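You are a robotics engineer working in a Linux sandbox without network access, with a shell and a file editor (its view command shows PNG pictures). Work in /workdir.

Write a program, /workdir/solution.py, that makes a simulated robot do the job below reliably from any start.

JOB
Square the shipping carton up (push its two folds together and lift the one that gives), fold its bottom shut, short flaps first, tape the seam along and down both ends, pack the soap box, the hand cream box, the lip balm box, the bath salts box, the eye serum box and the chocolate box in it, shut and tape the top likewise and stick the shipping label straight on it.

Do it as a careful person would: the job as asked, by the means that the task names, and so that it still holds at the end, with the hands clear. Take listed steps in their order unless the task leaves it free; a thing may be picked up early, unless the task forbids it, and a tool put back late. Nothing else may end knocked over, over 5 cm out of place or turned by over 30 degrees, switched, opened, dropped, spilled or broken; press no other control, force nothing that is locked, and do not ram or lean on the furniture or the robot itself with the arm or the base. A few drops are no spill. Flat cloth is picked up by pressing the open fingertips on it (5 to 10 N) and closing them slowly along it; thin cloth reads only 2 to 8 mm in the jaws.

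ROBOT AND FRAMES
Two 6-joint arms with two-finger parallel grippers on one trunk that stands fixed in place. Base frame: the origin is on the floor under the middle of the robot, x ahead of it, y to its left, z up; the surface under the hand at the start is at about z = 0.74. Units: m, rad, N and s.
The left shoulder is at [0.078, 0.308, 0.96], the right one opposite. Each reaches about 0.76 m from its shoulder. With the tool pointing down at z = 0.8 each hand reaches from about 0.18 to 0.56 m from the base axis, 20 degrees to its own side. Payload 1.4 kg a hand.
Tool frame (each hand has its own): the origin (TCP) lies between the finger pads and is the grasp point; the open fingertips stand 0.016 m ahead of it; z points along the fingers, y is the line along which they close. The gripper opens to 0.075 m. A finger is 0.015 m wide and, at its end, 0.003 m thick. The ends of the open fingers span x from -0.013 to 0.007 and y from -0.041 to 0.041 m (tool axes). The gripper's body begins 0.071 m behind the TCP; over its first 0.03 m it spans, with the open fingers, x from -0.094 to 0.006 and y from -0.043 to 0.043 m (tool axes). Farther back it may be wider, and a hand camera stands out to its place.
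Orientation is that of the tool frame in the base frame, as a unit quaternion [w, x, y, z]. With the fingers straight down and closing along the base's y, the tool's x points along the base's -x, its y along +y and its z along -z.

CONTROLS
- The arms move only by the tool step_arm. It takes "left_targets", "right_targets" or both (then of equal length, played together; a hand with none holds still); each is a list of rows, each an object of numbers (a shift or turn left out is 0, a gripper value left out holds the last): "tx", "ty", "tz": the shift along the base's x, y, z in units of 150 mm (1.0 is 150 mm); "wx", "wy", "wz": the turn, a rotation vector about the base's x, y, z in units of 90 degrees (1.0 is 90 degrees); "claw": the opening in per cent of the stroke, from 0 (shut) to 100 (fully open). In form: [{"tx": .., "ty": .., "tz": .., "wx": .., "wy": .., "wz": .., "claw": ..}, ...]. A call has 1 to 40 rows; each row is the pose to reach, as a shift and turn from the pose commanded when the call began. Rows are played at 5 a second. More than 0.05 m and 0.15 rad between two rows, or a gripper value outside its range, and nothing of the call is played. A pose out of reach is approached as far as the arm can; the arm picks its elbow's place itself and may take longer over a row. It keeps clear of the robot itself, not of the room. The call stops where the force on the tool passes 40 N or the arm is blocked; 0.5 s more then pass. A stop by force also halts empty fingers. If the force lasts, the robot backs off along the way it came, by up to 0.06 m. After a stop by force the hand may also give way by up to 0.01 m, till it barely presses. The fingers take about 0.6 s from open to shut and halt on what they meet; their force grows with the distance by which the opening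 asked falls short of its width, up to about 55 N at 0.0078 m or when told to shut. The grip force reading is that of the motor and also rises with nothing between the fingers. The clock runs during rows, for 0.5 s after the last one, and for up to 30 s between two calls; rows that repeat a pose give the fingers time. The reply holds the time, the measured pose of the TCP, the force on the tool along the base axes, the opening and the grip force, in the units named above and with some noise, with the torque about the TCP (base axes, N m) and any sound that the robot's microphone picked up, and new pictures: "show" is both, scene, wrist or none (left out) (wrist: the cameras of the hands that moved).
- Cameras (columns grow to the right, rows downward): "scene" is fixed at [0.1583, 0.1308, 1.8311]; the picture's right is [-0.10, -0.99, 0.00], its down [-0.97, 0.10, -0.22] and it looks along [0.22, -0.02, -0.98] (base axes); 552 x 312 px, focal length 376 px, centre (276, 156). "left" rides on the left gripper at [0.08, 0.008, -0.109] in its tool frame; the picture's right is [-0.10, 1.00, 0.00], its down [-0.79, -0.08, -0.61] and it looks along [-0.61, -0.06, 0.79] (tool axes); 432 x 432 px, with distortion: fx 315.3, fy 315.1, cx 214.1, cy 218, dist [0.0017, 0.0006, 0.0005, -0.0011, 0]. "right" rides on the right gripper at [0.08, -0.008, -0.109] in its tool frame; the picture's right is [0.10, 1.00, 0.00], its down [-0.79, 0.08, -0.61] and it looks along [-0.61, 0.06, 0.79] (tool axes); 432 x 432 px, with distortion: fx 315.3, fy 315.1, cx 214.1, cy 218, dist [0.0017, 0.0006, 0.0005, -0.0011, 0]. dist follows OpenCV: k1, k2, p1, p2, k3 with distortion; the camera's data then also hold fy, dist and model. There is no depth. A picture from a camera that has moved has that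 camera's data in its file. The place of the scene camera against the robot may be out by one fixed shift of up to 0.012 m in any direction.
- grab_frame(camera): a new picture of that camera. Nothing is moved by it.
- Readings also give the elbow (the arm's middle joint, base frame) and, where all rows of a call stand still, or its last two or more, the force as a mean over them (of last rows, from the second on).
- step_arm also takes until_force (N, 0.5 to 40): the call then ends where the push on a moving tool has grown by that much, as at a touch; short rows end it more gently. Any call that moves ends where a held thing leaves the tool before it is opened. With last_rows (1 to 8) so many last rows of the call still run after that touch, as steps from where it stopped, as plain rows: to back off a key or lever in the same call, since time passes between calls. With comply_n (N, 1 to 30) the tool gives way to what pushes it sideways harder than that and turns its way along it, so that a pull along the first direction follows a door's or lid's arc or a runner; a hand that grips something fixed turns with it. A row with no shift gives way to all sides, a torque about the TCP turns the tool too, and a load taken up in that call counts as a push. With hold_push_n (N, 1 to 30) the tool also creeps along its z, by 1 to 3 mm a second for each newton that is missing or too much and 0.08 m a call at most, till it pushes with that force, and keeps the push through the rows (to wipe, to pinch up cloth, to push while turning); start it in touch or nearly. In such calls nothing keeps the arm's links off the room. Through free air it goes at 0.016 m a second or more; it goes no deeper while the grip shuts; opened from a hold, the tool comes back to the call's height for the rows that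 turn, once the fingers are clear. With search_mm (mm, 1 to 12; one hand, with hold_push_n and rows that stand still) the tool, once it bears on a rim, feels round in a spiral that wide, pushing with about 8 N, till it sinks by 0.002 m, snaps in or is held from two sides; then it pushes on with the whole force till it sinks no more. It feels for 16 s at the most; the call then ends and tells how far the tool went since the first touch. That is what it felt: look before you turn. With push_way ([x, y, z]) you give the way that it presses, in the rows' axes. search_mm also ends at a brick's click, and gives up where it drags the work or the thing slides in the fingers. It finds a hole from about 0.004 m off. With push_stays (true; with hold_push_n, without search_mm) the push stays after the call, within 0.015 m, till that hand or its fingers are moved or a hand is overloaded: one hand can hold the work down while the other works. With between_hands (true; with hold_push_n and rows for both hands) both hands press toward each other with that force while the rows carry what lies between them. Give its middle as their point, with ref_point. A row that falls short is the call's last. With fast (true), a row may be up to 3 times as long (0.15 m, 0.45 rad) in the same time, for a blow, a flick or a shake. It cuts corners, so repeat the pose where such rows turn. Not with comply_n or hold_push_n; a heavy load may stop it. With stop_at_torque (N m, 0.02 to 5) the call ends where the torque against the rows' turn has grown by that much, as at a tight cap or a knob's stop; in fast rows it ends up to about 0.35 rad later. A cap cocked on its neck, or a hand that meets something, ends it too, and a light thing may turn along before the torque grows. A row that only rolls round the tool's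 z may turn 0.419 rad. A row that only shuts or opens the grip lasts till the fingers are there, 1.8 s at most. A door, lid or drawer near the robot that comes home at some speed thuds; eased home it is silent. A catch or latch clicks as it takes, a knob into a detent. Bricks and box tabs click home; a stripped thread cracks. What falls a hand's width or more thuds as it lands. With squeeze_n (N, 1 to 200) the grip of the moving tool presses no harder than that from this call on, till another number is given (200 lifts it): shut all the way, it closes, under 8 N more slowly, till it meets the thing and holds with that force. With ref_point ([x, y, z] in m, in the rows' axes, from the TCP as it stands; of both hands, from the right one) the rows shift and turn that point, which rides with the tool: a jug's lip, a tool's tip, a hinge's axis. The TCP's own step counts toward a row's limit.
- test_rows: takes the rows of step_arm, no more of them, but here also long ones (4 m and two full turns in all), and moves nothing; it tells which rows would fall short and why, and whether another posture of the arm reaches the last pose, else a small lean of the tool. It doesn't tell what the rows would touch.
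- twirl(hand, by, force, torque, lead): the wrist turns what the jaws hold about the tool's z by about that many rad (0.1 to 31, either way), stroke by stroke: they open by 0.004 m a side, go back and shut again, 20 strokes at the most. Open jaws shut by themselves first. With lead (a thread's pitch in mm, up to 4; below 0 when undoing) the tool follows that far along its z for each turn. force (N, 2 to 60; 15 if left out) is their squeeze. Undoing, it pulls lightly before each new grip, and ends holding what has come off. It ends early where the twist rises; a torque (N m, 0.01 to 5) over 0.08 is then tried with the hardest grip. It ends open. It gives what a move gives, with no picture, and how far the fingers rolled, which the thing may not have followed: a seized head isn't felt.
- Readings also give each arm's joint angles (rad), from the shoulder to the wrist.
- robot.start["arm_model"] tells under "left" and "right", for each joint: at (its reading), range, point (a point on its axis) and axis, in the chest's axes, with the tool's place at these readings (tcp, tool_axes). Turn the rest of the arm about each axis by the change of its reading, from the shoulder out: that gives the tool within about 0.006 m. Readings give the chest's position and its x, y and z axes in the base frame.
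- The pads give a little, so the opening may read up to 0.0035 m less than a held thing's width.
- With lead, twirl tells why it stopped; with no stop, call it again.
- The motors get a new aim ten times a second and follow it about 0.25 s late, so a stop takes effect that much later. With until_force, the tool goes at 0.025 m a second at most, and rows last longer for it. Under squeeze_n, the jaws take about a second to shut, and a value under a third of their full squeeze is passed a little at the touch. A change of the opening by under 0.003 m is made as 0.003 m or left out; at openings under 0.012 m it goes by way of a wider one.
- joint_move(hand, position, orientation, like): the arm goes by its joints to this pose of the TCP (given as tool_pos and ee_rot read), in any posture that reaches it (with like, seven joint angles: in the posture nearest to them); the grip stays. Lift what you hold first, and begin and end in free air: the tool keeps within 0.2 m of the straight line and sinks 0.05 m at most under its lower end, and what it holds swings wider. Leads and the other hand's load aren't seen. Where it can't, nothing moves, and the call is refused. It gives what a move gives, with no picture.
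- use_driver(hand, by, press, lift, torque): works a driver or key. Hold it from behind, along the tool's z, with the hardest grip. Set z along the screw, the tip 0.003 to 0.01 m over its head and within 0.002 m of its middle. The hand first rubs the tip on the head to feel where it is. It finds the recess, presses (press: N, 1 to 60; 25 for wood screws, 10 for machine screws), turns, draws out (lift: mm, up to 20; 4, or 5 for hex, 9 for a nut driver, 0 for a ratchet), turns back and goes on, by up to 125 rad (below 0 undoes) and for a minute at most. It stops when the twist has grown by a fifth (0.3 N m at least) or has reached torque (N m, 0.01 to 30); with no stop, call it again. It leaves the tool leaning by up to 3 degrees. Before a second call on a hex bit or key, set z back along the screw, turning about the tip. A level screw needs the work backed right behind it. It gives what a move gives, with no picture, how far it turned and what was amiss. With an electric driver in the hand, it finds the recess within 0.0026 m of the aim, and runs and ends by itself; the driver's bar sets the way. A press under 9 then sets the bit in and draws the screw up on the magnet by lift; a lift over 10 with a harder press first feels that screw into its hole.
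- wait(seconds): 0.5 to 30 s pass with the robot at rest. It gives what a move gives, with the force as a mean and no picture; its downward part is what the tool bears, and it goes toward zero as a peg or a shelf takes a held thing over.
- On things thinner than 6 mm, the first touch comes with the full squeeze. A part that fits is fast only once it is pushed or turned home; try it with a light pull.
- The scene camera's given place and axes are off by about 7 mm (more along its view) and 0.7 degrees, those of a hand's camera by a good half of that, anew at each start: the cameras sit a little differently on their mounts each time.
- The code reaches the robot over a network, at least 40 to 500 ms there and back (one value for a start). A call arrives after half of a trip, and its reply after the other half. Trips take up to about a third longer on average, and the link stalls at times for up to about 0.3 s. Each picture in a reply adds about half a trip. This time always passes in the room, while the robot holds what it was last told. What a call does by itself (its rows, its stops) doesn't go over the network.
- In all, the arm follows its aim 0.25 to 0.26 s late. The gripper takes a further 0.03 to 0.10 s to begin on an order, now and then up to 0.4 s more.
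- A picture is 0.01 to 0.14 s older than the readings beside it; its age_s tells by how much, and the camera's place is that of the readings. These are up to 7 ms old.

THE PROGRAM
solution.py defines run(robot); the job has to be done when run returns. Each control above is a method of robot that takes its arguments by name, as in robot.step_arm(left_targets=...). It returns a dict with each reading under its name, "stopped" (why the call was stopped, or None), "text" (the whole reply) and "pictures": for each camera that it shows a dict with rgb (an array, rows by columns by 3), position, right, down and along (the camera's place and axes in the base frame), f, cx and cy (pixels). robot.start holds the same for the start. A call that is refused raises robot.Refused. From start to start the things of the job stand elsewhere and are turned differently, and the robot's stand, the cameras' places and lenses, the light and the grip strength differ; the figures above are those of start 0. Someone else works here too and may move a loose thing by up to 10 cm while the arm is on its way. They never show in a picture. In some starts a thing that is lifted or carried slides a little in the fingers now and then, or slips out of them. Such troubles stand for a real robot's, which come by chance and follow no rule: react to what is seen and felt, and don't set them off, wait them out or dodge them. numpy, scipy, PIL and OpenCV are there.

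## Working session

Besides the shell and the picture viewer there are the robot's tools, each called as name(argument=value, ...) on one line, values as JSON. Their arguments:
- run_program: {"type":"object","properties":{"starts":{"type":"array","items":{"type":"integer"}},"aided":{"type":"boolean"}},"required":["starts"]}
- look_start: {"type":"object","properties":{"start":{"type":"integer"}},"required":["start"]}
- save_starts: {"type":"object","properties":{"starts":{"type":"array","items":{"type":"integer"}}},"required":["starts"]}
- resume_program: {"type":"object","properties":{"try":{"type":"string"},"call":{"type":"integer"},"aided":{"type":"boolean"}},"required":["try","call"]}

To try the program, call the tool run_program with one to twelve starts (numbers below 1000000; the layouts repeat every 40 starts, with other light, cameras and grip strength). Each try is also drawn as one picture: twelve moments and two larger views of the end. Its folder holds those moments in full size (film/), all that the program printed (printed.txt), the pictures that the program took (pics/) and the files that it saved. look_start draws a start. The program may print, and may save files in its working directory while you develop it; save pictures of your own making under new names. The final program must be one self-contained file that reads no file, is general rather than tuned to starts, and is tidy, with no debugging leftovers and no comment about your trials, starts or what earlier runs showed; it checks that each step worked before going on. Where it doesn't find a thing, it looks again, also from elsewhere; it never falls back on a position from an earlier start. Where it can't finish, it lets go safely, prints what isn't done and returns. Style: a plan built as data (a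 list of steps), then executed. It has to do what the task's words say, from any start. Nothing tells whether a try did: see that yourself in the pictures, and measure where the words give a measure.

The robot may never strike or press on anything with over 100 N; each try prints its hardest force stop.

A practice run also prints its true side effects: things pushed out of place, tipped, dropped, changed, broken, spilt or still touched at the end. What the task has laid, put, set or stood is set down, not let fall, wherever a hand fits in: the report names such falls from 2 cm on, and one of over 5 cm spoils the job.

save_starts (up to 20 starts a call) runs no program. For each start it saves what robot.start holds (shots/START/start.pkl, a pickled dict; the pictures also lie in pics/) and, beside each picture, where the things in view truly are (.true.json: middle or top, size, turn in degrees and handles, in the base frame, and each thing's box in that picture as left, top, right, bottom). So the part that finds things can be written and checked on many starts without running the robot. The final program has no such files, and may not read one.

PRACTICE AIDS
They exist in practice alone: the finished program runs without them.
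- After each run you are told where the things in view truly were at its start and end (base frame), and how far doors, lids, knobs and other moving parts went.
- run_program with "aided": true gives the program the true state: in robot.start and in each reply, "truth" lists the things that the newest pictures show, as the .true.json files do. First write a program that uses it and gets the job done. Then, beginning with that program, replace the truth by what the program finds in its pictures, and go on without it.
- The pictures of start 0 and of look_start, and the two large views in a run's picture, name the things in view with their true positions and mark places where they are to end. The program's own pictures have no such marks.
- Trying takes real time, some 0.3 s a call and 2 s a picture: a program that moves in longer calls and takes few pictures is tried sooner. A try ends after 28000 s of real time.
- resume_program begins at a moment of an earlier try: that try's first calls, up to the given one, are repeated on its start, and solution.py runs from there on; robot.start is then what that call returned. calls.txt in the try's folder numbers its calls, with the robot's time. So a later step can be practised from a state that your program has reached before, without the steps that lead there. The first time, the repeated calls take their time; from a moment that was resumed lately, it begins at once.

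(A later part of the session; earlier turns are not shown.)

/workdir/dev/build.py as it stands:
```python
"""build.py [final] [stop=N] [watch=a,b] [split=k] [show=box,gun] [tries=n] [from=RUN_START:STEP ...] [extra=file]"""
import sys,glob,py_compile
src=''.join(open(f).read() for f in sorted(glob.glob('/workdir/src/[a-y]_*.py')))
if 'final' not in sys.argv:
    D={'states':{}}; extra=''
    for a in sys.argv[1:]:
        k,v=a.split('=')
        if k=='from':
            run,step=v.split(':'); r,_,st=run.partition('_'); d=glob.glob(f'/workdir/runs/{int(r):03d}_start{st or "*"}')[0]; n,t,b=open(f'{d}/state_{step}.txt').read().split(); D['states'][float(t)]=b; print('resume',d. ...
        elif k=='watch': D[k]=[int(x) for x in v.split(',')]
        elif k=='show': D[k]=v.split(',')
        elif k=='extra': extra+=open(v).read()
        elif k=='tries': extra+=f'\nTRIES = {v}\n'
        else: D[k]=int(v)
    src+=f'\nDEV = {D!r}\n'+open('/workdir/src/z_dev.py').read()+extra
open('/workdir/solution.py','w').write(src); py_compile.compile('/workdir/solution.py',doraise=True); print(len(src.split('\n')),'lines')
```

```bash
cd /workdir; d=$(ls -d runs/* | tail -1); echo $d; sed -E 's/ C\[.*(gun\[[^]]*\] y[^ ]* t[^ ]*).*/ \1/' $d/trace.txt | cut -c1-140 | head -120
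```

```text
runs/105_start137
==== None withdraw
[146] t=361 | l [0.399 0.056 1.079] e[ 1 -0 -3] r0 F[ 0 -0 -0] op75 | r [ 0.441 -0.274  1.142] e[2 0 3] r0 F[1 0 0] op12 
[147] t=365 | l [0.183 0.221 1.066] e[ 2 -1  1] r1 F[-0 -1 -0] op75 | r [ 0.185 -0.231  1.058] e[ 0  1 -2] r1 F[ 1 -2 -3] op75 
[150] t=372 | l [0.254 0.163 1.103] e[-1  1 -1] r0 F[ 2  0 -0] op75 | r [ 0.251 -0.083  1.097] e[ 0 -2 -1] r1 F[ 0 -0 -1] op75 
[151] left t=372 C[0.325, 0.029, 0.864] y-79 t90 Bb41.7 Bw92.6 Fb49.3 Lb88.7 Lt0 Lw87.4 Rb88.5 Rw87.4
[152] right t=372 C[0.325, 0.029, 0.864] y-79 t90 Bb41.7 Bw92.6 Fb49.3 Lb88.7 Lt0 Lw87.4 Rb88.5 Rw87.4
    fit [ 0.401  0.042 10.328 -2.037 82.822 83.593 39.279 49.06 ] share 0.98 n 306
[153] t=376 | l [0.182 0.222 1.064] e[ 1  0 -2] r1 F[ 0 -1  0] op75 | r [ 0.186 -0.232  1.06 ] e[2 1 1] r1 F[-0  0  1] op75 
==== 9 tape the bottom from one end
[154] t=377 | l [0.182 0.222 1.064] e[ 1 -0 -2] r1 F[ 0 -0 -1] op75 
[155] t=380 | r [ 0.342 -0.311  0.968] e[-3  1 -0] r1 F[-2  1 -0] op75 
[156] right t=380 gun[0.465, -0.306, 0.799] y89.0 t90
    fit [ 0.463 -0.309 90.151] share 0.38 n 27
    fit [  0.476  -0.327 -96.267] share 0.30 n 22
    fit [  0.511  -0.445 147.775] share 0.53 n 9
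[157] t=382 | r [ 0.29  -0.398  1.023] e[-0  1 -1] r1 F[-1  3 -2] op75 
[158] right t=382 gun[0.465, -0.306, 0.799] y89.0 t90
    fit [ 0.463 -0.309 90.55 ] share 0.37 n 54
    fit [ 0.463 -0.309 90.52 ] share 0.37 n 53
    fit [  0.474  -0.324 -95.095] share 0.26 n 37
    fit [   0.481   -0.4   -129.061] share 0.21 n 26
[159] t=384 | r [ 0.335 -0.392  1.044] e[-0  0 -1] r1 F[-2  0 -2] op75 
[160] right t=384 gun[0.465, -0.306, 0.799] y89.0 t90
    fit [ 0.464 -0.311 88.464] share 0.45 n 33
    fit [ 0.463 -0.308 88.919] share 0.39 n 29
[161] t=386 | r [ 0.252 -0.378  1.011] e[ 1  1 -0] r1 F[1 0 1] op75 
[162] right t=386 gun[0.465, -0.306, 0.799] y89.0 t90
    fit [ 0.463 -0.299 90.078] share 0.42 n 51
    fit [ 0.462 -0.304 90.575] share 0.41 n 50
    fit [  0.463  -0.377 -92.984] share 0.36 n 44
[163] t=389 | r [ 0.45 -0.36  1.05] e[ 8 -3  1] r2 F[3 0 2] op75 
[164] right t=389 gun[0.465, -0.306, 0.799] y89.0 t90
    fit [ 0.462 -0.3   89.294] share 0.34 n 68
    fit [ 0.453 -0.301 93.062] share 0.26 n 52
    fit [   0.447   -0.378 -100.505] share 0.29 n 49
[165] t=392 | r [ 0.322 -0.181  1.034] e[ 3  1 -1] r1 F[1 1 0] op75 
[166] right t=392 gun[0.465, -0.306, 0.799] y89.0 t90
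    fit [ 0.465 -0.3   87.709] share 0.34 n 96
    fit [ 0.465 -0.3   87.701] share 0.34 n 97
    fit [  0.45   -0.379 -99.274] share 0.25 n 62
[168] t=402 | r [ 0.198 -0.531  1.018] e[ 0 -0 -1] r1 F[ 0 -1  0] op75 
[169] right t=402 C[0.325, 0.029, 0.864] y-79 t90 Bb41.7 Bw92.6 Fb49.3 Ft0.1 Lb88.7 Lt0 Lw87.4 Rb88.5
    fit [ 0.465 -0.3   87.709] share 0.34 n 96
    fit [ 0.465 -0.3   87.701] share 0.34 n 97
    fit [  0.45   -0.379 -99.274] share 0.25 n 62
[170] t=408 | r [ 0.294 -0.531  1.03 ] e[ 2 -2 -0] r1 F[-1  1 -1] op75 
[171] right t=408 C[0.325, 0.029, 0.864] y-79 t90 Bb41.7 Fb49.3 Ft0.1 Lb88.7 Lt0 Lw87.4 Rb88.5
    fit [ 0.466 -0.3   87.623] share 0.35 n 116
    fit [ 0.466 -0.3   87.624] share 0.34 n 114
    fit [ 0.466 -0.299 87.571] share 0.35 n 115
    fit [  0.467  -0.351 -91.544] share 0.24 n 75
[172] t=413 | r [ 0.233 -0.174  1.006] e[-1 -0 -1] r1 F[1 1 1] op75 
[173] right t=413 C[0.325, 0.029, 0.864] y-79 t90 Bb41.7 Fb49.3 Ft0.1 Lb88.7 Lw87.4 Rb88.5 Rt0.1 Rw87.4
    fit [ 0.464 -0.306 88.331] share 0.35 n 124
    fit [ 0.465 -0.299 88.158] share 0.36 n 129
    fit [ 0.464 -0.308 88.1  ] share 0.36 n 127
    fit [  0.465  -0.38  -92.403] share 0.25 n 87
[174] t=418 | r [ 0.43  -0.522  1.046] e[ 9 -5  1] r3 F[-4  3 -4] op75 
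[175] right t=418 gun[0.465, -0.306, 0.799] y89.0 t90
    fit [ 0.463 -0.299 88.725] share 0.36 n 146
    fit [ 0.464 -0.298 88.543] share 0.36 n 146
    fit [ 0.465 -0.297 87.699] share 0.37 n 151
    fit [   0.455   -0.346 -100.024] share 0.17 n 67
    fit [ 0.467 -0.313  0.764 83.836  5.592 -2.391] share 0.46 n 185
    fit [  0.464  -0.3     0.796  90.288 -10.81  -89.888] share 0.89 n 353
    fit [ 0.47  -0.304  0.819 87.078 -4.316 97.946] share 0.59 n 234
    fit [  0.483  -0.302   0.796  88.101  -6.43  210.335] share 0.62 n 240
[176] t=421 | r [ 0.407 -0.354  0.988] e[-1 -2 -1] r0 F[ 3 -1  1] op75 
[177] right t=421 gun[0.465, -0.306, 0.799] y89.0 t90
[178] t=423 | r [ 0.346 -0.435  1.034] e[-1  0 -1] r1 F[-1  1 -1] op75 
[179] right t=423 gun[0.465, -0.306, 0.799] y89.0 t90
[180] t=427 | r [ 0.412 -0.249  0.978] e[-1 -1  1] r1 F[-2  0  1] op75 
[181] right t=427 gun[0.465, -0.306, 0.799] y89.0 t90
    fit [ 0.466 -0.31   0.756 86.913  7.295  9.593] share 0.44 n 113
    fit [  0.467  -0.301   0.792  89.058  -8.038 -89.741] share 0.86 n 219
    fit [ 0.471 -0.306  0.795 81.795  9.763 73.645] share 0.69 n 169
    fit [  0.457  -0.492   0.766 -88.661  13.296 160.095] share 0.64 n 115
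[182] t=433 | r [ 0.463 -0.421  0.925] e[-2  1  1] r1 F[-3  2 -0] op60 
[183] t=435 | r [ 0.466 -0.423  0.797] e[ 1 -1  3] r1 F[-1  0  1] op60 
[184] t=436 | r [ 0.463 -0.421  0.792] e[-0 -1  2] r1 F[0 0 0] op60 
[185] t=437 | r [ 0.463 -0.421  0.792] e[-2 -0  0] r0 F[-3  2 -0] op60 
[186] t=440 | r [ 0.464 -0.42   0.792] e[-2  1  1] r0 F[-1 -0 -1] op34 
[187] t=446 | r [ 0.475 -0.233  1.127] e[ 7 -4 -2] r21 F[-3 -0 -7] op34 GIVE20 
[188] t=455 | r [ 0.435 -0.493  1.106] e[ 8 -0  0] r4 F[ 2  0 -4] op34 GIVE2 
[191] t=468 | r [ 0.452 -0.229  0.807] e[ 3 -5  9] r2 F[-1 -1  1] op34 
[192] t=469 | r [ 0.453 -0.225  0.805] e[ 4 -2  8] r2 F[-0 -1  0] op75 
[193] t=471 | r [ 0.377 -0.191  0.9  ] e[ 3 -3  3] r1 F[ 0  0 -0] op75 
[194] t=476 | r [ 0.345 -0.311  0.966] e[-0  0 -2] r1 F[ 2  0 -0] op75 
[195] right t=476 gun[0.413, -0.347, 0.769] y-117.0 t0
    fit [   0.409   -0.347 -118.723] share 0.92 n 85
[196] t=479 | r [ 0.432 -0.267  0.894] e[-1 -1  0] r1 F[ 0 -0 -1] op60 
[197] t=481 | r [ 0.424 -0.284  0.768] e[2 2 2] r1 F[-1  0 -0] op60 
[198] t=482 | r [ 0.421 -0.287  0.765] e[0 1 1] r1 F[2 1 1] op60 
[199] t=483 | r [ 0.421 -0.286  0.765] e[-0  1  0] r0 F[-2 -1  0] op60 
[200] t=484 | r [ 0.421 -0.286  0.765] e[-1  0 -0] r0 F[-1 -0  0] op22 
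[201] t=486 | r [ 0.42  -0.286  0.802] e[-2 -1 -4] r1 F[-1  0 -5] op22 
[202] t=489 | r [ 0.423 -0.286  1.023] e[ 0 -1 -3] r6 F[-3 -1 -6] op22 GIVE7 
[203] t=493 | r [ 0.462 -0.228  0.952] e[ 2 -0  2] r0 F[ 2 -0 -3] op22 
[204] t=497 | l [ 0.349 -0.086  1.186] e[-1  0  1] r0 F[ 1 -0  2] op75 
[205] left t=497 gun[0.465, -0.29, 1.093] y109.0 t89 Bb41.7 Bt0.9 Bw92.6 Fb49.3 Lb88.7 Lw87.4 Rt0.1
    fit [ 0.003  0.009 -0.142] share 0.73 n 56
    GRASP [2.8 9.  0.1] true [ 55. -18.   3.] seen [ 57. -18.   7.]
[206] t=501 | l [0.387 0.12  0.994] e[ 1 -0 -0] r1 F[-4  0 -2] op75 | r [ 0.434 -0.131  0.917] e[1 0 3] r0 F[ 1 -0 -3] op22 
[207] t=505 | l [0.388 0.094 0.911] e[-4  4 -6] r2 F[-0  2 23] op48 | r [ 0.43  -0.108  0.859] e[ 2 -1  2] r1 F[-0 -0 -2] op22 
[208] NOTE ['heard: rip']
[208] t=507 | r [ 0.419 -0.078  0.875] e[-4 -1 -4] r1 F[ 1 -8 -6] op22 
[209] NOTE ['heard: rip']
[209] t=509 | r [ 0.421 -0.079  0.914] e[-3  2 -1] r1 F[-1 -0 -6] op22 
[210] t=512 | r [ 0.422 -0.079  0.945] e[-1 -0 -2] r0 F[-1 -1 -5] op22 
[211] NOTE ['heard: rip, rip']
[211] t=515 | r [0.41  0.017 0.934] e[ 2 18  8] r3 F[-0 -2  6] op22 
[212] t=519 | l [0.348 0.325 0.973] e[-1 -2 -2] r0 F[-1 -2 -1] op48 
[213] NOTE ['heard: rip, rip']
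[213] t=522 | r [0.376 0.176 0.928] e[-0 -0 -1] r1 F[ 1  4 -3] op22 
[214] NOTE ['heard: snap']
[214] t=524 | r [0.377 0.178 0.906] e[ 1 -1 -1] r1 F[ 1  1 -2] op22 
[215] t=526 | r [ 0.421 -0.056  0.998] e[2 1 4] r1 F[ 0  1 -4] op22 
[216] t=529 | r [ 0.461 -0.227  0.951] e[1 1 1] r0 F[ 0  1 -5] op22 
[217] t=533 | l [0.254 0.16  1.103] e[ 1 -0  0] r0 F[1 1 1] op75 
[218] left t=533 gun[0.464, -0.287, 1.076] y103.0 t90
```

```bash
cd /workdir; python3 dev/build.py from=098_55:9 shift=1 at=291 stop=11 show=gun tries=2
```

```text
resume 098_start55 call 180
2368 lines
```

resume_program(try="098_start55", call=291, aided=true)

```text
start 55: the program ran to its end; ended at 1125 s after 139 calls; force stops 0; side effects: order gun is still touched; picture: runs/106_start55/film.png
truly, at the start (base frame, m): shipping carton middle [0.474, -0.001, 0.742], turned -87.0 degrees; soap box middle [0.265, 0.207, 0.754], turned -117.0 degrees; shipping carton inside top [0.432, -0.003, 0.818], turned -87.0 degrees; hand cream box middle [0.34, 0.381, 0.755], turned -105.0 degrees; lip balm box middle [0.412, 0.208, 0.752], turned -79.0 degrees; bath salts box middle [0.415, 0.282, 0.756], turned -72.0 degrees; eye serum box middle [0.524, 0.17, 0.756], turned -84.0 degrees; chocolate box middle [0.6, 0.3, 0.751], turned -107.0 degrees; shipping label middle [0.38, -0.522, 0.815], turned -84.0 degrees; shipping carton back bottom flap middle [0.395, -0.155, 0.751], turned to 0.0 degrees (shut 90.0, open 0.0); shipping carton front bottom flap middle [0.387, -0.005, 0.742], turned to 0.0 degrees (shut 90.0, open 0.0); shipping carton left bottom flap middle [0.39, 0.03, 0.748], turned to 0.0 degrees (shut 90.0, open 0.0); shipping carton back wall middle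 [0.481, -0.15, 0.751], turned to 178.0 degrees (shut 90.0, open 0.0); shipping carton left wall middle [0.472, 0.035, 0.748], turned to 2.0 degrees (shut 90.0, open 0.0); shipping carton back top flap middle [0.567, -0.146, 0.751], turned to 0.0 degrees (shut 90.0, open 0.0); shipping carton front top flap middle [0.56, 0.004, 0.742], turned to 0.0 degrees (shut 90.0, open 0.0)
truly, at the end (base frame, m): shipping carton middle [0.338, 0.028, 0.864], turned -79.0 degrees; shipping carton inside top [0.413, 0.042, 0.906], turned -79.0 degrees; hand cream box middle [0.34, 0.381, 0.755], turned -105.0 degrees; lip balm box middle [0.306, 0.293, 0.752], turned -90.0 degrees; shipping label middle [0.38, -0.522, 0.815], turned -84.0 degrees; blue tape gun middle [0.466, -0.29, 1.092], turned 105.0 degrees; shipping carton left bottom flap middle [0.399, 0.111, 0.908], turned to 89.9 degrees (shut 90.0, open 0.0); shipping carton left wall middle [0.393, 0.149, 0.864], turned to 87.4 degrees (shut 90.0, open 0.0); shipping carton front bottom flap middle [0.375, 0.035, 0.912], turned to 90.2 degrees (shut 90.0, open 0.0); shipping carton back bottom flap middle [0.452, 0.043, 0.912], turned to 89.9 degrees (shut 90.0, open 0.0); shipping carton back wall middle [0.49, 0.05, 0.864], turned to 92.6 degrees (shut 90.0, open 0.0); shipping carton right bottom flap middle [0.429, -0.033, 0.908], turned to 89.9 degrees (shut 90.0, open 0.0); shipping carton left top flap middle [0.393, 0.149, 0.782], turned to -0.0 degrees (shut 90.0, open 0.0); shipping carton front top flap middle [0.338, 0.028, 0.778], turned to -0.1 degrees (shut 90.0, open 0.0); shipping carton right wall middle [0.434, -0.071, 0.864], turned to 87.4 degrees (shut 90.0, open 0.0); shipping carton right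 top flap middle [0.434, -0.071, 0.782], turned to 0.2 degrees (shut 90.0, open 0.0)
truly, parts that move: shipping carton back bottom flap turns from 90 (shut) to 0 (open) degrees: 0 at the start, -20 to 90.3 on the way, 89.9 at the end; shipping carton front bottom flap turns from 90 (shut) to 0 (open) degrees: 0 at the start, -0.4 to 90.3 on the way, 90.2 at the end; shipping carton left bottom flap turns from 90 (shut) to 0 (open) degrees: 0 at the start, 0 to 139.7 on the way, 89.9 at the end; shipping carton back wall turns from 90 (shut) to 0 (open) degrees: 178 at the start, 45 to 178 on the way, 92.6 at the end; shipping carton left wall turns from 90 (shut) to 0 (open) degrees: 2 at the start, 2 to 135 on the way, 87.4 at the end; shipping carton back top flap turns from 90 (shut) to 0 (open) degrees: 0 at the start, -1.3 to 1.6 on the way, 1.1 at the end; shipping carton front top flap turns from 90 (shut) to 0 (open) degrees: 0 at the start, -0.9 to 6.5 on the way, -0.1 at the end; shipping carton left top flap turns from 90 (shut) to 0 (open) degrees: 0 at the start, 0 to 0 on the way, -0 at the end
turn the carton round: the move was stopped: stopped in row 5 (right hand): the held thing left the tool; the commanded pose is now the measured one
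stopped 430 1125
```

```bash
cd /workdir; d=$(ls -d runs/* | tail -1); echo $d; sed -E 's/ C\[.*(gun\[[^]]*\] y[^ ]* t[^ ]*).*/ \1/' $d/trace.txt | grep -vE "^    fit \[ *[^ ]+ +[^ ]+ +[^ ]+ *\]" | cut -c1-120 | sed -n '26,70p'; python3 dev/build.py from=104_121:11 at=176 stop=12 show=gun tries=2
```

```text
runs/106_start55
[318] right t=824 in[0.426, 0.045, 0.906] gun[0.476, -0.419, 0.767] y137.0 t176 Bb90 Bt-0.2 Bw92.6 Fb90.2 Lb89.9 Rb89.9 
[319] t=828 | r [ 0.264 -0.218  1.009] e[ 1 -2 -0] r0 F[ 0 -1  1] op75 
[320] right t=828 in[0.426, 0.045, 0.906] gun[0.476, -0.419, 0.767] y137.0 t176 Bb90 Bt-0.2 Bw92.6 Fb90.2 Lb89.9 Lt-0 Lw
[321] t=831 | r [ 0.418 -0.512  1.044] e[-1  2  1] r1 F[-4  2 -3] op75 
[322] right t=831 in[0.426, 0.045, 0.906] gun[0.476, -0.419, 0.767] y137.0 t176 Bb90 Bt-0.2 Bw92.6 Fb90.2 Rb89.9 Rt0.2 R
    fit [  0.625  -0.545   0.715 -38.022  25.243   6.358] share 0.49 n 92
    fit [  0.628  -0.57    0.719 -42.064   6.072 -76.06 ] share 0.44 n 82
    fit [  0.598  -0.545   0.778 -35.822   3.065  94.09 ] share 0.30 n 68
    fit [  0.474  -0.418   0.768 137.435  -4.025 176.441] share 0.73 n 207
[323] t=834 | r [ 0.452 -0.466  0.969] e[-0 -0  3] r1 F[ 4 -2  1] op75 
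[324] right t=834 in[0.426, 0.045, 0.906] gun[0.476, -0.419, 0.767] y137.0 t176 Bb90 Bt-0.2 Bw92.6 Fb90.2 Rb89.9 Rt0.2 R
[325] t=836 | r [ 0.404 -0.485  1.023] e[ 2 -0 -2] r1 F[ 0  0 -0] op75 
[326] right t=836 in[0.426, 0.045, 0.906] gun[0.476, -0.419, 0.767] y137.0 t176 Bb90 Bt-0.2 Bw92.6 Fb90.2 Lb89.9 Rb89.9 
[327] t=839 | r [ 0.464 -0.366  0.969] e[-2  1  4] r1 F[ 3 -0  2] op75 
[328] right t=839 in[0.426, 0.045, 0.906] gun[0.476, -0.419, 0.767] y137.0 t176 Bb90 Bw92.6 Fb90.2 Lb89.9 Lt-0 Lw87.4 Rb
    fit [  0.605  -0.539   0.753 -43.349   3.564   4.125] share 0.52 n 101
    fit [  0.566  -0.503   0.795 138.092   1.194 -84.877] share 0.24 n 35
    fit [  0.619  -0.576   0.762 -43.233   2.823 107.446] share 0.39 n 65
    fit [  0.476  -0.418   0.766 136.843  -3.38  176.692] share 0.73 n 179
[329] t=841 | r [ 0.554 -0.512  0.898] e[3 2 2] r18 F[-4  2  0] op60 GIVE17 
[330] t=843 | r [ 0.551 -0.513  0.77 ] e[0 0 4] r11 F[ 2 -2 -1] op60 GIVE16 
[331] t=844 | r [ 0.551 -0.512  0.763] e[0 2 2] r10 F[-4  2  0] op60 GIVE10 
[332] t=845 | r [ 0.552 -0.515  0.766] e[1 0 2] r11 F[-6  3  1] op60 GIVE10 
[333] t=849 | r [ 0.55  -0.515  0.765] e[-1  0  0] r10 F[-3  2 -1] op22 GIVE10 
[334] t=855 | r [ 0.408 -0.386  1.1  ] e[-2 -5 -1] r19 F[ 0  0 -3] op22 GIVE19 
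[335] t=858 | r [ 0.52  -0.439  1.099] e[-10   3  -7] r8 F[ 5 -1 -1] op22 GIVE10 
[338] t=871 | r [ 0.394 -0.212  0.777] e[ 0 -9 10] r2 F[-0 -2  3] op22 GIVE9 
[339] t=872 | r [ 0.392 -0.205  0.767] e[-1 -2  1] r1 F[-0 -0  0] op75 
[340] t=874 | r [ 0.381 -0.183  0.89 ] e[-0 -2 -4] r1 F[-0  0 -2] op75 
[341] t=878 | r [ 0.399 -0.27   0.968] e[-2  0 -0] r0 F[-2  0 -1] op75 
[342] right t=878 in[0.426, 0.045, 0.906] gun[0.476, -0.328, 0.769] y-61.0 t0 Bb90 Bw92.6 Fb90.2 Lb89.9 Lt-0 Lw87.4 Rb89
[343] t=883 | r [ 0.421 -0.263  0.895] e[1 0 1] r1 F[ 2 -0  0] op60 
[344] t=885 | r [ 0.432 -0.284  0.768] e[ 2 -1  2] r0 F[ 0 -0  1] op60 
[345] t=886 | r [ 0.43  -0.284  0.765] e[ 1 -1  1] r0 F[-1 -0  0] op60 
[346] t=887 | r [ 0.431 -0.283  0.765] e[ 2 -1  1] r0 F[-1  0  0] op22 
[347] t=889 | r [ 0.428 -0.285  0.803] e[-2 -2 -3] r1 F[ 0 -0 -5] op22 
[348] t=891 | r [ 0.43  -0.283  1.025] e[-1  0 -1] r0 F[ 3  0 -3] op22 
[349] t=896 | r [ 0.46  -0.222  0.95 ] e[-0 -1  0] r0 F[ 1  1 -6] op22 
[350] t=900 | l [ 0.35  -0.078  1.187] e[ 1  1 -0] r0 F[0 1 2] op75 
[351] left t=900 gun[0.466, -0.281, 1.085] y93.0 t91 Bb90 Bt-0.2 Bw92.6 Fb90.2 Lb89.9 Lt-0 Lw87.4
    GRASP [2.  6.7 1.9] true [ 61. -17.   6.] seen [ 61. -18.   9.]
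[352] t=908 | l [0.416 0.22  0.957] e[-2 -0  1] r1 F[-1 -1  0] op0 | r [ 0.439 -0.12   0.957] e[-1 -1  1] r1 F[-1 -1 -4]
[353] t=915 | l [0.301 0.138 0.954] e[ 2  1 -2] r0 F[ 0 -1 -1] op0 | r [ 0.525 -0.068  0.959] e[-1 -0  3] r1 F[-4 -4 -6]
[354] t=921 | r [ 0.461 -0.222  0.95 ] e[ 1 -0 -0] r0 F[ 2  0 -2] op22 
[355] t=927 | l [0.267 0.151 1.106] e[ 0 -0 -1] r1 F[ 0  1 -1] op75 
resume 104_start121 call 172
2368 lines
```

resume_program(try="104_start121", call=176, aided=true)

```text
start 121: the program ran to its end; ended at 727 s after 85 calls; force stops 0; side effects: order gun is still touched; picture: runs/107_start121/film.png
truly, at the start (base frame, m): shipping carton middle [0.38, 0.086, 0.742], turned -80.0 degrees; soap box middle [0.246, 0.288, 0.754], turned -56.0 degrees; shipping carton inside top [0.339, 0.079, 0.818], turned -80.0 degrees; hand cream box middle [0.226, 0.409, 0.755], turned -115.0 degrees; lip balm box middle [0.355, 0.304, 0.752], turned -79.0 degrees; bath salts box middle [0.365, 0.385, 0.756], turned -81.0 degrees; eye serum box middle [0.484, 0.289, 0.756], turned -50.0 degrees; chocolate box middle [0.55, 0.386, 0.751], turned -86.0 degrees; shipping label middle [0.306, -0.421, 0.815], turned -97.0 degrees; shipping carton front bottom flap middle [0.295, 0.071, 0.742], turned to 0.0 degrees (shut 90.0, open 0.0); shipping carton back bottom flap middle [0.322, -0.077, 0.751], turned to 0.0 degrees (shut 90.0, open 0.0); shipping carton left bottom flap middle [0.293, 0.106, 0.748], turned to 0.0 degrees (shut 90.0, open 0.0); shipping carton back wall middle [0.407, -0.061, 0.751], turned to 178.0 degrees (shut 90.0, open 0.0); shipping carton left wall middle [0.374, 0.121, 0.748], turned to 2.0 degrees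 (shut 90.0, open 0.0); shipping carton front top flap middle [0.465, 0.101, 0.742], turned to 0.0 degrees (shut 90.0, open 0.0); shipping carton left top flap middle [0.455, 0.135, 0.748], turned to 0.0 degrees (shut 90.0, open 0.0)
truly, at the end (base frame, m): shipping carton middle [0.523, 0.053, 0.864], turned 109.0 degrees; soap box middle [0.246, 0.288, 0.754], turned -56.0 degrees; shipping carton inside top [0.451, 0.028, 0.906], turned 109.0 degrees; hand cream box middle [0.226, 0.409, 0.755], turned -115.0 degrees; lip balm box middle [0.355, 0.304, 0.752], turned -79.0 degrees; bath salts box middle [0.365, 0.385, 0.756], turned -81.0 degrees; eye serum box middle [0.402, 0.466, 0.756], turned -90.0 degrees; chocolate box middle [0.55, 0.386, 0.751], turned -86.0 degrees; shipping label middle [0.306, -0.421, 0.815], turned -97.0 degrees; blue tape gun middle [0.467, -0.292, 1.085], turned 103.0 degrees; shipping carton right bottom flap middle [0.427, 0.098, 0.908], turned to 90.0 degrees (shut 90.0, open 0.0); shipping carton right wall middle [0.414, 0.134, 0.864], turned to 89.7 degrees (shut 90.0, open 0.0); shipping carton front bottom flap middle [0.487, 0.041, 0.912], turned to 90.3 degrees (shut 90.0, open 0.0); shipping carton back bottom flap middle [0.414, 0.016, 0.912], turned to 90.3 degrees (shut 90.0, open 0.0); shipping carton back wall middle [0.378, 0.004, 0.864], turned to 90.3 degrees (shut 90.0, open 0.0); shipping carton right top flap middle [0.415, 0.135, 0.782], turned to -0.0 degrees (shut 90.0, open 0.0)
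truly, parts that move: shipping carton front bottom flap turns from 90 (shut) to 0 (open) degrees: 0 at the start, 0 to 90.3 on the way, 90.3 at the end; shipping carton back bottom flap turns from 90 (shut) to 0 (open) degrees: 0 at the start, -20.6 to 90.3 on the way, 90.3 at the end; shipping carton left bottom flap turns from 90 (shut) to 0 (open) degrees: 0 at the start, 0 to 140.1 on the way, 90 at the end; shipping carton back wall turns from 90 (shut) to 0 (open) degrees: 178 at the start, 45 to 178 on the way, 90.3 at the end; shipping carton left wall turns from 90 (shut) to 0 (open) degrees: 2 at the start, 2 to 135 on the way, 89.7 at the end; shipping carton front top flap turns from 90 (shut) to 0 (open) degrees: 0 at the start, -0.1 to 5.2 on the way, 1.6 at the end; shipping carton left top flap turns from 90 (shut) to 0 (open) degrees: 0 at the start, 0 to 1.2 on the way, 1.1 at the end; shipping carton back top flap turns from 90 (shut) to 0 (open) degrees: 0 at the start, -3 to 1.8 on the way, -0.9 at the end
stopped 261 726
```

```bash
cd /workdir; d=$(ls -d runs/* | tail -1); echo $d; sed -E 's/ C\[.*(gun\[[^]]*\] y[^ ]* t[^ ]*).*/ \1/' $d/trace.txt | grep -vE "^    fit \[ *[^ ]+ +[^ ]+ +[^ ]+ *\]" | cut -c1-120 | sed -n '28,70p'
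```

```text
runs/107_start121
[205] right t=581 C[0.521, 0.059, 0.864] y109 t90 in[0.449, 0.034, 0.906] Bb90.2 Bw90.3 Lb90 Lw89.7 Rb90 Rw89.7
[206] t=585 | r [ 0.417 -0.512  1.044] e[-1  1  1] r0 F[-4  3 -3] op75 
[207] right t=585 gun[0.548, -0.351, 0.789] y100.0 t90
    fit [  0.545  -0.35    0.764  86.501   3.467 -14.728] share 0.49 n 182
    fit [  0.55   -0.348   0.781  98.006 -20.613 -88.893] share 0.93 n 312
    fit [  0.555  -0.358   0.791  95.453 -13.714  65.053] share 0.61 n 181
    fit [  0.6    -0.345   0.76   82.996  -3.22  190.021] share 0.50 n 126
[208] t=589 | r [ 0.497 -0.396  0.967] e[-1 -3  2] r0 F[-3  1 -1] op75 
[209] right t=589 gun[0.548, -0.351, 0.789] y100.0 t90
[210] t=591 | r [ 0.446 -0.427  1.023] e[ 2  0 -2] r0 F[ 6 -1  2] op75 
[211] right t=591 gun[0.548, -0.351, 0.789] y100.0 t90
[212] t=594 | r [ 0.499 -0.291  0.952] e[-1  1  1] r1 F[-6 -1 -2] op75 
[213] right t=594 gun[0.548, -0.351, 0.789] y100.0 t90
    fit [ 0.542 -0.349  0.773 89.694 -0.762  0.582] share 0.49 n 144
    fit [  0.548  -0.349   0.787 100.908 -23.162 -90.538] share 0.96 n 236
    fit [  0.55   -0.353   0.799  95.722 -12.121  71.715] share 0.64 n 159
    fit [  0.584  -0.347   0.768  90.741  -5.887 191.175] share 0.56 n 132
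[214] t=599 | r [ 0.571 -0.464  0.899] e[1 1 3] r3 F[-4  1 -0] op60 GIVE3 
[215] t=601 | r [ 0.571 -0.464  0.771] e[0 0 5] r1 F[ 0  0 -0] op60 
[216] t=602 | r [ 0.571 -0.464  0.766] e[1 0 4] r1 F[1 0 0] op60 
[217] t=605 | r [ 0.569 -0.465  0.76 ] e[-1  0 -1] r0 F[ 0 -0 -0] op36 
[218] t=612 | r [ 0.528 -0.277  1.096] e[-5 -2 -6] r21 F[ 6  1 -0] op34 GIVE23 
[219] t=618 | r [ 0.548 -0.393  1.101] e[-8  3 -5] r12 F[ 5 -1  0] op34 GIVE14 
[222] t=631 | r [ 0.416 -0.17   0.805] e[ 8 -0  8] r2 F[0 0 1] op34 GIVE12 
[223] t=633 | r [ 0.415 -0.168  0.806] e[7 2 9] r2 F[-0  1  1] op75 
[224] t=635 | r [ 0.335 -0.185  0.906] e[8 3 8] r3 F[ 2 -1 -1] op75 
[225] t=639 | r [ 0.366 -0.252  0.966] e[-1  1 -0] r0 F[-0  0  0] op75 
[226] right t=639 gun[0.47, -0.287, 0.769] y-75.0 t0
[227] t=645 | r [ 0.427 -0.2    0.897] e[-1 -1  3] r1 F[ 3 -0  1] op60 
[228] t=648 | r [ 0.436 -0.221  0.769] e[1 1 3] r0 F[-0  0  0] op60 
[229] t=648 | r [ 0.434 -0.221  0.765] e[1 2 3] r0 F[-0  1  1] op60 
[230] t=650 | r [ 0.433 -0.222  0.764] e[0 1 2] r0 F[-0  0  2] op22 
[231] t=652 | r [ 0.433 -0.221  0.803] e[-1  0 -3] r1 F[-3 -1 -4] op22 
[232] t=654 | r [ 0.415 -0.25   0.865] e[ 0  1 -1] r1 F[-2  1 -5] op22 
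[233] t=657 | r [ 0.411 -0.25   0.766] e[-4  1  0] r1 F[ 0  1 -0] op22 
[234] t=658 | r [ 0.411 -0.25   0.767] e[-3  1  1] r1 F[-0 -0  1] op60 
[235] t=660 | r [ 0.401 -0.232  0.892] e[-1  0 -2] r1 F[ 3  2 -0] op60 
[236] t=664 | r [ 0.391 -0.256  0.963] e[-0 -2 -3] r1 F[-1 -1 -1] op75 
[237] right t=664 gun[0.465, -0.3, 0.769] y-56.0 t0
[238] t=669 | r [ 0.404 -0.241  0.892] e[ 1 -1 -2] r1 F[-1  0  1] op60 
[239] t=671 | r [ 0.418 -0.258  0.769] e[2 1 3] r0 F[-0 -0  1] op60 
[240] t=672 | r [ 0.415 -0.259  0.765] e[2 0 2] r0 F[1 1 2] op60 
[241] t=674 | r [ 0.415 -0.259  0.765] e[2 1 2] r0 F[-1  0  2] op22 
```

```bash
cd /workdir; for r in 124 125 128 135; do echo "--- $r"; awk '/^====/{s=$0} /stopped in row/ && /NOTE/ && /force/{print s}' runs/104_start$r/trace.txt; grep -B4 -A1 -E "NOTE.*stopped in row.*(force|N)" runs/104_start$r/trace.txt | grep -v "left t=\|GRASP" | cut -c1-210 | head -8; grep -i "hardest\|force stop" runs/104_start$r/*.txt | head -1 | cut -c1-200; done
```

```text
--- 124
==== 10 turn the carton round
    fit [-0.007 -0.001  0.055] share 0.71 n 55
[151] t=475 | l [0.373 0.26  0.955] e[-1 -0 -1] r1 F[-2 -3 -1] op0 | r [ 0.456 -0.07   0.959] e[1 1 3] r3 F[-2 -3 -5] op22 GIVE2 
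[152] NOTE ['stopped in row 18 (left hand): the force on the tool passed its limit at 40 N (the readings are from after the stop); the commanded pose is ']
[152] t=479 | l [0.366 0.205 0.882] e[ 66   9 -74] r13 F[-0  1 -0] op0 | r [ 0.47  -0.016  0.898] e[-56  -9 -58] r7 F[3 2 2] op22 GIVE8 stopped in row 18 (left hand): the force on the tool passed its limit at 4
--- 125
==== 25 turn the carton round
    fit [0.004 0.002 0.671] share 0.72 n 56
[397] t=1158 | l [0.355 0.235 0.882] e[ 0  1 -1] r1 F[ 2  0 -0] op0 | r [ 0.475 -0.085  0.885] e[0 0 2] r1 F[-2 -2 -5] op22 
[398] NOTE ['stopped in row 15 (left hand): the force on the tool passed its limit at 40 N (the readings are from after the stop); the commanded pose is ']
[398] t=1162 | l [0.371 0.187 0.811] e[ 72   7 -72] r16 F[-0  1 -2] op0 GIVE3 | r [ 0.457 -0.037  0.817] e[-69 -13 -66] r9 F[-0 -3  2] op22 stopped in row 15 (left hand): the force on the tool passed its limit 
--- 128
==== 10 turn the carton round
    fit [-0.003  0.006 -0.012] share 0.71 n 52
[134] t=371 | l [0.504 0.197 0.957] e[-1 -1  1] r1 F[-6 -2 -2] op0 | r [ 0.317 -0.001  0.958] e[-0  2  2] r15 F[-2 -3 -5] op22 GIVE14 
[135] NOTE ['stopped in row 26 (left hand): the force on the tool passed its limit at 40 N (the readings are from after the stop); the commanded pose is ']
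[135] t=377 | l [0.382 0.179 0.883] e[ 57   6 -73] r8 F[-1  2  0] op0 | r [0.468 0.031 0.9  ] e[-31  15 -56] r6 F[5 4 1] op22 GIVE12 stopped in row 26 (left hand): the force on the tool passed its limit at 40 N
--- 135
==== 25 turn the carton round
    fit [-0.001  0.006  0.976] share 0.74 n 57
[431] t=1081 | l [0.351 0.194 0.883] e[ 0 -1 -0] r1 F[ 2  2 -1] op0 | r [ 0.462 -0.129  0.883] e[-1  0  0] r1 F[-4 -3 -4] op22 
[432] NOTE ['stopped in row 18 (left hand): the force on the tool passed its limit at 40 N (the readings are from after the stop); the commanded pose is ']
[432] t=1085 | l [0.357 0.139 0.811] e[ 58   2 -72] r14 F[-1  0  1] op0 GIVE3 | r [ 0.47  -0.071  0.823] e[-55  -4 -60] r7 F[ 3 -2  1] op22 stopped in row 18 (left hand): the force on the tool passed its limit 
```

```bash
cd /workdir; cp -r src /tmp/src_108; python3 dev/build.py show=box,gun,label
```

```text
2366 lines
```

run_program(starts=[127,130,133,139,141,145,148,149,150,151,152,153], aided=true)

```text
start 127: the program ran to its end; ended at 1402 s after 545 calls; force stops 0; side effects: none; picture: runs/108_start127/film.png
truly, at the start (base frame, m): shipping carton middle [0.484, 0.081, 0.742], turned -80.0 degrees; soap box middle [0.385, 0.253, 0.754], turned -90.0 degrees; shipping carton inside top [0.443, 0.074, 0.818], turned -80.0 degrees; hand cream box middle [0.395, 0.385, 0.755], turned -96.0 degrees; lip balm box middle [0.488, 0.293, 0.752], turned -110.0 degrees; bath salts box middle [0.499, 0.403, 0.756], turned -93.0 degrees; eye serum box middle [0.619, 0.263, 0.756], turned -83.0 degrees; chocolate box middle [0.65, 0.357, 0.751], turned -64.0 degrees; shipping label middle [0.529, -0.461, 0.815], turned -95.0 degrees; shipping carton back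 bottom flap middle [0.424, -0.081, 0.751], turned to 0.0 degrees (shut 90.0, open 0.0); shipping carton front bottom flap middle [0.399, 0.066, 0.742], turned to 0.0 degrees (shut 90.0, open 0.0); shipping carton left bottom flap middle [0.397, 0.102, 0.748], turned to 0.0 degrees (shut 90.0, open 0.0); shipping carton right bottom flap middle [0.434, -0.115, 0.744], turned to -0.0 degrees (shut 90.0, open 0.0); shipping carton back wall middle [0.51, -0.067, 0.751], turned to 178.0 degrees (shut 90.0, open 0.0); shipping carton left wall middle [0.478, 0.116, 0.748], turned to 2.0 degrees (shut 90.0, open 0.0); shipping carton left top flap middle [0.56, 0.129, 0.748], turned to 0.0 degrees (shut 90.0, open 0.0)
truly, at the end (base frame, m): shipping carton middle [0.484, 0.068, 0.79], turned -69.0 degrees; shipping label middle [0.413, 0.041, 0.84], turned 21.0 degrees; shipping carton left top flap middle [0.385, 0.108, 0.834], turned to 89.9 degrees (shut 90.0, open 0.0); shipping carton left wall middle [0.371, 0.144, 0.79], turned to 89.9 degrees (shut 90.0, open 0.0); shipping carton back top flap middle [0.376, 0.025, 0.838], turned to 90.1 degrees (shut 90.0, open 0.0); shipping carton back wall middle [0.341, 0.011, 0.79], turned to 90.1 degrees (shut 90.0, open 0.0); shipping carton front top flap middle [0.448, 0.054, 0.838], turned to 90.2 degrees (shut 90.0, open 0.0); shipping carton right top flap middle [0.439, -0.029, 0.834], turned to 89.9 degrees (shut 90.0, open 0.0); shipping carton right wall middle [0.453, -0.065, 0.79], turned to 89.9 degrees (shut 90.0, open 0.0); shipping carton back bottom flap middle [0.376, 0.025, 0.742], turned to 90.0 degrees (shut 90.0, open 0.0)
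truly, parts that move: shipping carton back bottom flap turns from 90 (shut) to 0 (open) degrees: 0 at the start, -20.2 to 90.3 on the way, 90 at the end; shipping carton front bottom flap turns from 90 (shut) to 0 (open) degrees: 0 at the start, -1.5 to 90.3 on the way, 90 at the end; shipping carton left bottom flap turns from 90 (shut) to 0 (open) degrees: 0 at the start, 0 to 139.6 on the way, 89.7 at the end; shipping carton right bottom flap turns from 90 (shut) to 0 (open) degrees: -0 at the start, -0 to 138.8 on the way, 89.7 at the end; shipping carton back wall turns from 90 (shut) to 0 (open) degrees: 178 at the start, 45 to 178 on the way, 90.1 at the end; shipping carton left wall turns from 90 (shut) to 0 (open) degrees: 2 at the start, 2 to 135 on the way, 89.9 at the end; shipping carton left top flap turns from 90 (shut) to 0 (open) degrees: 0 at the start, -109.6 to 135.2 on the way, 89.9 at the end; shipping carton front top flap turns from 90 (shut) to 0 (open) degrees: 0 at the start, 0 to 90.3 on the way, 90.2 at the end
pack the soap box: the soap box is not between the fingers
pack the hand cream box: the move was stopped: stopped in row 3 (left hand): the held thing left the tool; the commanded pose is now the measured one
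ok 545 1402

start 130: the program ran to its end; ended at 421 s after 217 calls; force stops 0; side effects: none; picture: runs/108_start130/film.png
truly, at the start (base frame, m): shipping carton middle [0.386, -0.104, 0.742], turned -129.0 degrees; soap box middle [0.4, 0.11, 0.754], turned -135.0 degrees; shipping carton inside top [0.354, -0.078, 0.818], turned -129.0 degrees; hand cream box middle [0.495, 0.191, 0.755], turned -146.0 degrees; lip balm box middle [0.503, -0.005, 0.752], turned -122.0 degrees; bath salts box middle [0.597, 0.092, 0.756], turned -139.0 degrees; eye serum box middle [0.565, 0.022, 0.756], turned -126.0 degrees; chocolate box middle [0.704, -0.086, 0.751], turned -131.0 degrees; shipping carton back top flap middle [0.359, -0.275, 0.751], turned to 0.0 degrees (shut 90.0, open 0.0); shipping carton left bottom flap middle [0.345, -0.025, 0.748], turned to 0.0 degrees (shut 90.0, open 0.0); carton leaflet middle [0.577, -0.397, 0.873], turned -130.0 degrees; shipping carton back wall middle [0.292, -0.221, 0.751], turned to 178.0 degrees (shut 90.0, open 0.0); shipping carton front bottom flap middle [0.319, -0.05, 0.742], turned to 0.0 degrees (shut 90.0, open 0.0); shipping carton front top flap middle [0.454, -0.159, 0.742], turned to 0.0 degrees (shut 90.0, open 0.0); shipping carton left wall middle [0.409, -0.077, 0.748], turned to 2.0 degrees (shut 90.0, open 0.0); shipping carton left top flap middle [0.473, -0.129, 0.748], turned to 0.0 degrees (shut 90.0, open 0.0)
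truly, at the end (base frame, m): shipping carton middle [0.386, -0.104, 0.742], turned -129.0 degrees; soap box middle [0.4, 0.11, 0.754], turned -135.0 degrees; shipping carton inside top [0.354, -0.078, 0.818], turned -129.0 degrees; hand cream box middle [0.495, 0.191, 0.755], turned -146.0 degrees; lip balm box middle [0.503, -0.005, 0.752], turned -122.0 degrees; bath salts box middle [0.597, 0.092, 0.756], turned -139.0 degrees; eye serum box middle [0.565, 0.022, 0.756], turned -126.0 degrees; chocolate box middle [0.704, -0.086, 0.751], turned -131.0 degrees; shipping label middle [0.009, -0.526, 0.815], turned -139.0 degrees; shipping carton back bottom flap middle [0.225, -0.166, 0.751], turned to 0.0 degrees (shut 90.0, open 0.0); blue tape gun middle [0.151, -0.348, 0.769], turned -60.0 degrees; shipping carton back wall middle [0.292, -0.221, 0.751], turned to 178.0 degrees (shut 90.0, open 0.0); shipping carton back top flap middle [0.359, -0.275, 0.751], turned to 0.0 degrees (shut 90.0, open 0.0); shipping carton front bottom flap middle [0.319, -0.05, 0.742], turned to 0.0 degrees (shut 90.0, open 0.0); shipping carton left bottom flap middle [0.345, -0.025, 0.748], turned to 0.0 degrees (shut 90.0, open 0.0); shipping carton left wall middle [0.409, -0.077, 0.748], turned to 2.0 degrees (shut 90.0, open 0.0)
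truly, parts that move: shipping carton back top flap turns from 90 (shut) to 0 (open) degrees: 0 at the start, 0 to 0 on the way, 0 at the end; shipping carton left bottom flap turns from 90 (shut) to 0 (open) degrees: 0 at the start, 0 to 0 on the way, 0 at the end; shipping carton back wall turns from 90 (shut) to 0 (open) degrees: 178 at the start, 178 to 178 on the way, 178 at the end; shipping carton front bottom flap turns from 90 (shut) to 0 (open) degrees: 0 at the start, 0 to 0 on the way, 0 at the end; shipping carton front top flap turns from 90 (shut) to 0 (open) degrees: 0 at the start, 0 to 0 on the way, 0 at the end; shipping carton left wall turns from 90 (shut) to 0 (open) degrees: 2 at the start, 2 to 2 on the way, 2 at the end; shipping carton left top flap turns from 90 (shut) to 0 (open) degrees: 0 at the start, 0 to 0 on the way, 0 at the end; shipping carton back bottom flap turns from 90 (shut) to 0 (open) degrees: 0 at the start, 0 to 0 on the way, 0 at the end
find the things: not all the things are to be seen
find the things: not all the things are to be seen
find the things: not all the things are to be seen
find the things: not all the things are to be seen
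find the things: not all the things are to be seen
find the things: not all the things are to be seen
find the things: not all the things are to be seen
FAILED find the things

start 133: the program ran to its end; ended at 1562 s after 606 calls; force stops 0; side effects: none; picture: runs/108_start133/film.png
truly, at the start (base frame, m): shipping carton middle [0.485, 0.11, 0.742], turned -90.0 degrees; soap box middle [0.39, 0.31, 0.754], turned -86.0 degrees; shipping carton inside top [0.443, 0.11, 0.818], turned -90.0 degrees; hand cream box middle [0.39, 0.405, 0.755], turned -95.0 degrees; lip balm box middle [0.512, 0.31, 0.752], turned -93.0 degrees; bath salts box middle [0.512, 0.405, 0.756], turned -84.0 degrees; eye serum box middle [0.634, 0.31, 0.756], turned -88.0 degrees; chocolate box middle [0.634, 0.405, 0.751], turned -94.0 degrees; shipping label middle [0.47, -0.41, 0.815], turned -90.0 degrees; shipping carton back bottom flap middle [0.399, -0.04, 0.751], turned to 0.0 degrees (shut 90.0, open 0.0); shipping carton left bottom flap middle [0.403, 0.145, 0.748], turned to 0.0 degrees (shut 90.0, open 0.0); shipping carton front bottom flap middle [0.399, 0.11, 0.742], turned to 0.0 degrees (shut 90.0, open 0.0); shipping carton back wall middle [0.485, -0.04, 0.751], turned to 178.0 degrees (shut 90.0, open 0.0); shipping carton left wall middle [0.485, 0.145, 0.748], turned to 2.0 degrees (shut 90.0, open 0.0); shipping carton left top flap middle [0.567, 0.145, 0.748], turned to 0.0 degrees (shut 90.0, open 0.0); shipping carton back top flap middle [0.571, -0.04, 0.751], turned to 0.0 degrees (shut 90.0, open 0.0)
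truly, at the end (base frame, m): shipping carton middle [0.495, 0.097, 0.79], turned -71.0 degrees; shipping label middle [0.425, 0.074, 0.84], turned 20.0 degrees; shipping carton left top flap middle [0.399, 0.141, 0.834], turned to 89.9 degrees (shut 90.0, open 0.0); shipping carton left wall middle [0.386, 0.177, 0.79], turned to 89.9 degrees (shut 90.0, open 0.0); shipping carton back top flap middle [0.387, 0.059, 0.838], turned to 90.1 degrees (shut 90.0, open 0.0); shipping carton back wall middle [0.35, 0.046, 0.79], turned to 90.1 degrees (shut 90.0, open 0.0); shipping carton front top flap middle [0.459, 0.085, 0.838], turned to 90.2 degrees (shut 90.0, open 0.0); shipping carton right top flap middle [0.447, 0.002, 0.834], turned to 89.9 degrees (shut 90.0, open 0.0); shipping carton right wall middle [0.46, -0.034, 0.79], turned to 89.9 degrees (shut 90.0, open 0.0)
truly, parts that move: shipping carton back bottom flap turns from 90 (shut) to 0 (open) degrees: 0 at the start, -19.6 to 90.3 on the way, 90 at the end; shipping carton left bottom flap turns from 90 (shut) to 0 (open) degrees: 0 at the start, 0 to 139 on the way, 89.7 at the end; shipping carton front bottom flap turns from 90 (shut) to 0 (open) degrees: 0 at the start, -1.5 to 90.3 on the way, 90 at the end; shipping carton back wall turns from 90 (shut) to 0 (open) degrees: 178 at the start, 45 to 178 on the way, 90.1 at the end; shipping carton left wall turns from 90 (shut) to 0 (open) degrees: 2 at the start, 2 to 135 on the way, 89.9 at the end; shipping carton left top flap turns from 90 (shut) to 0 (open) degrees: 0 at the start, -108.2 to 135.2 on the way, 89.9 at the end; shipping carton back top flap turns from 90 (shut) to 0 (open) degrees: 0 at the start, -1.4 to 90.3 on the way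, 90.1 at the end; shipping carton right bottom flap turns from 90 (shut) to 0 (open) degrees: -0 at the start, -0 to 139.8 on the way, 89.7 at the end
pack the bath salts box: the move was stopped: stopped in row 1 (left hand): the held thing left the tool; the commanded pose is now the measured one
pack the bath salts box: the move was stopped: stopped in row 7 (left hand): the held thing left the tool; the commanded pose is now the measured one
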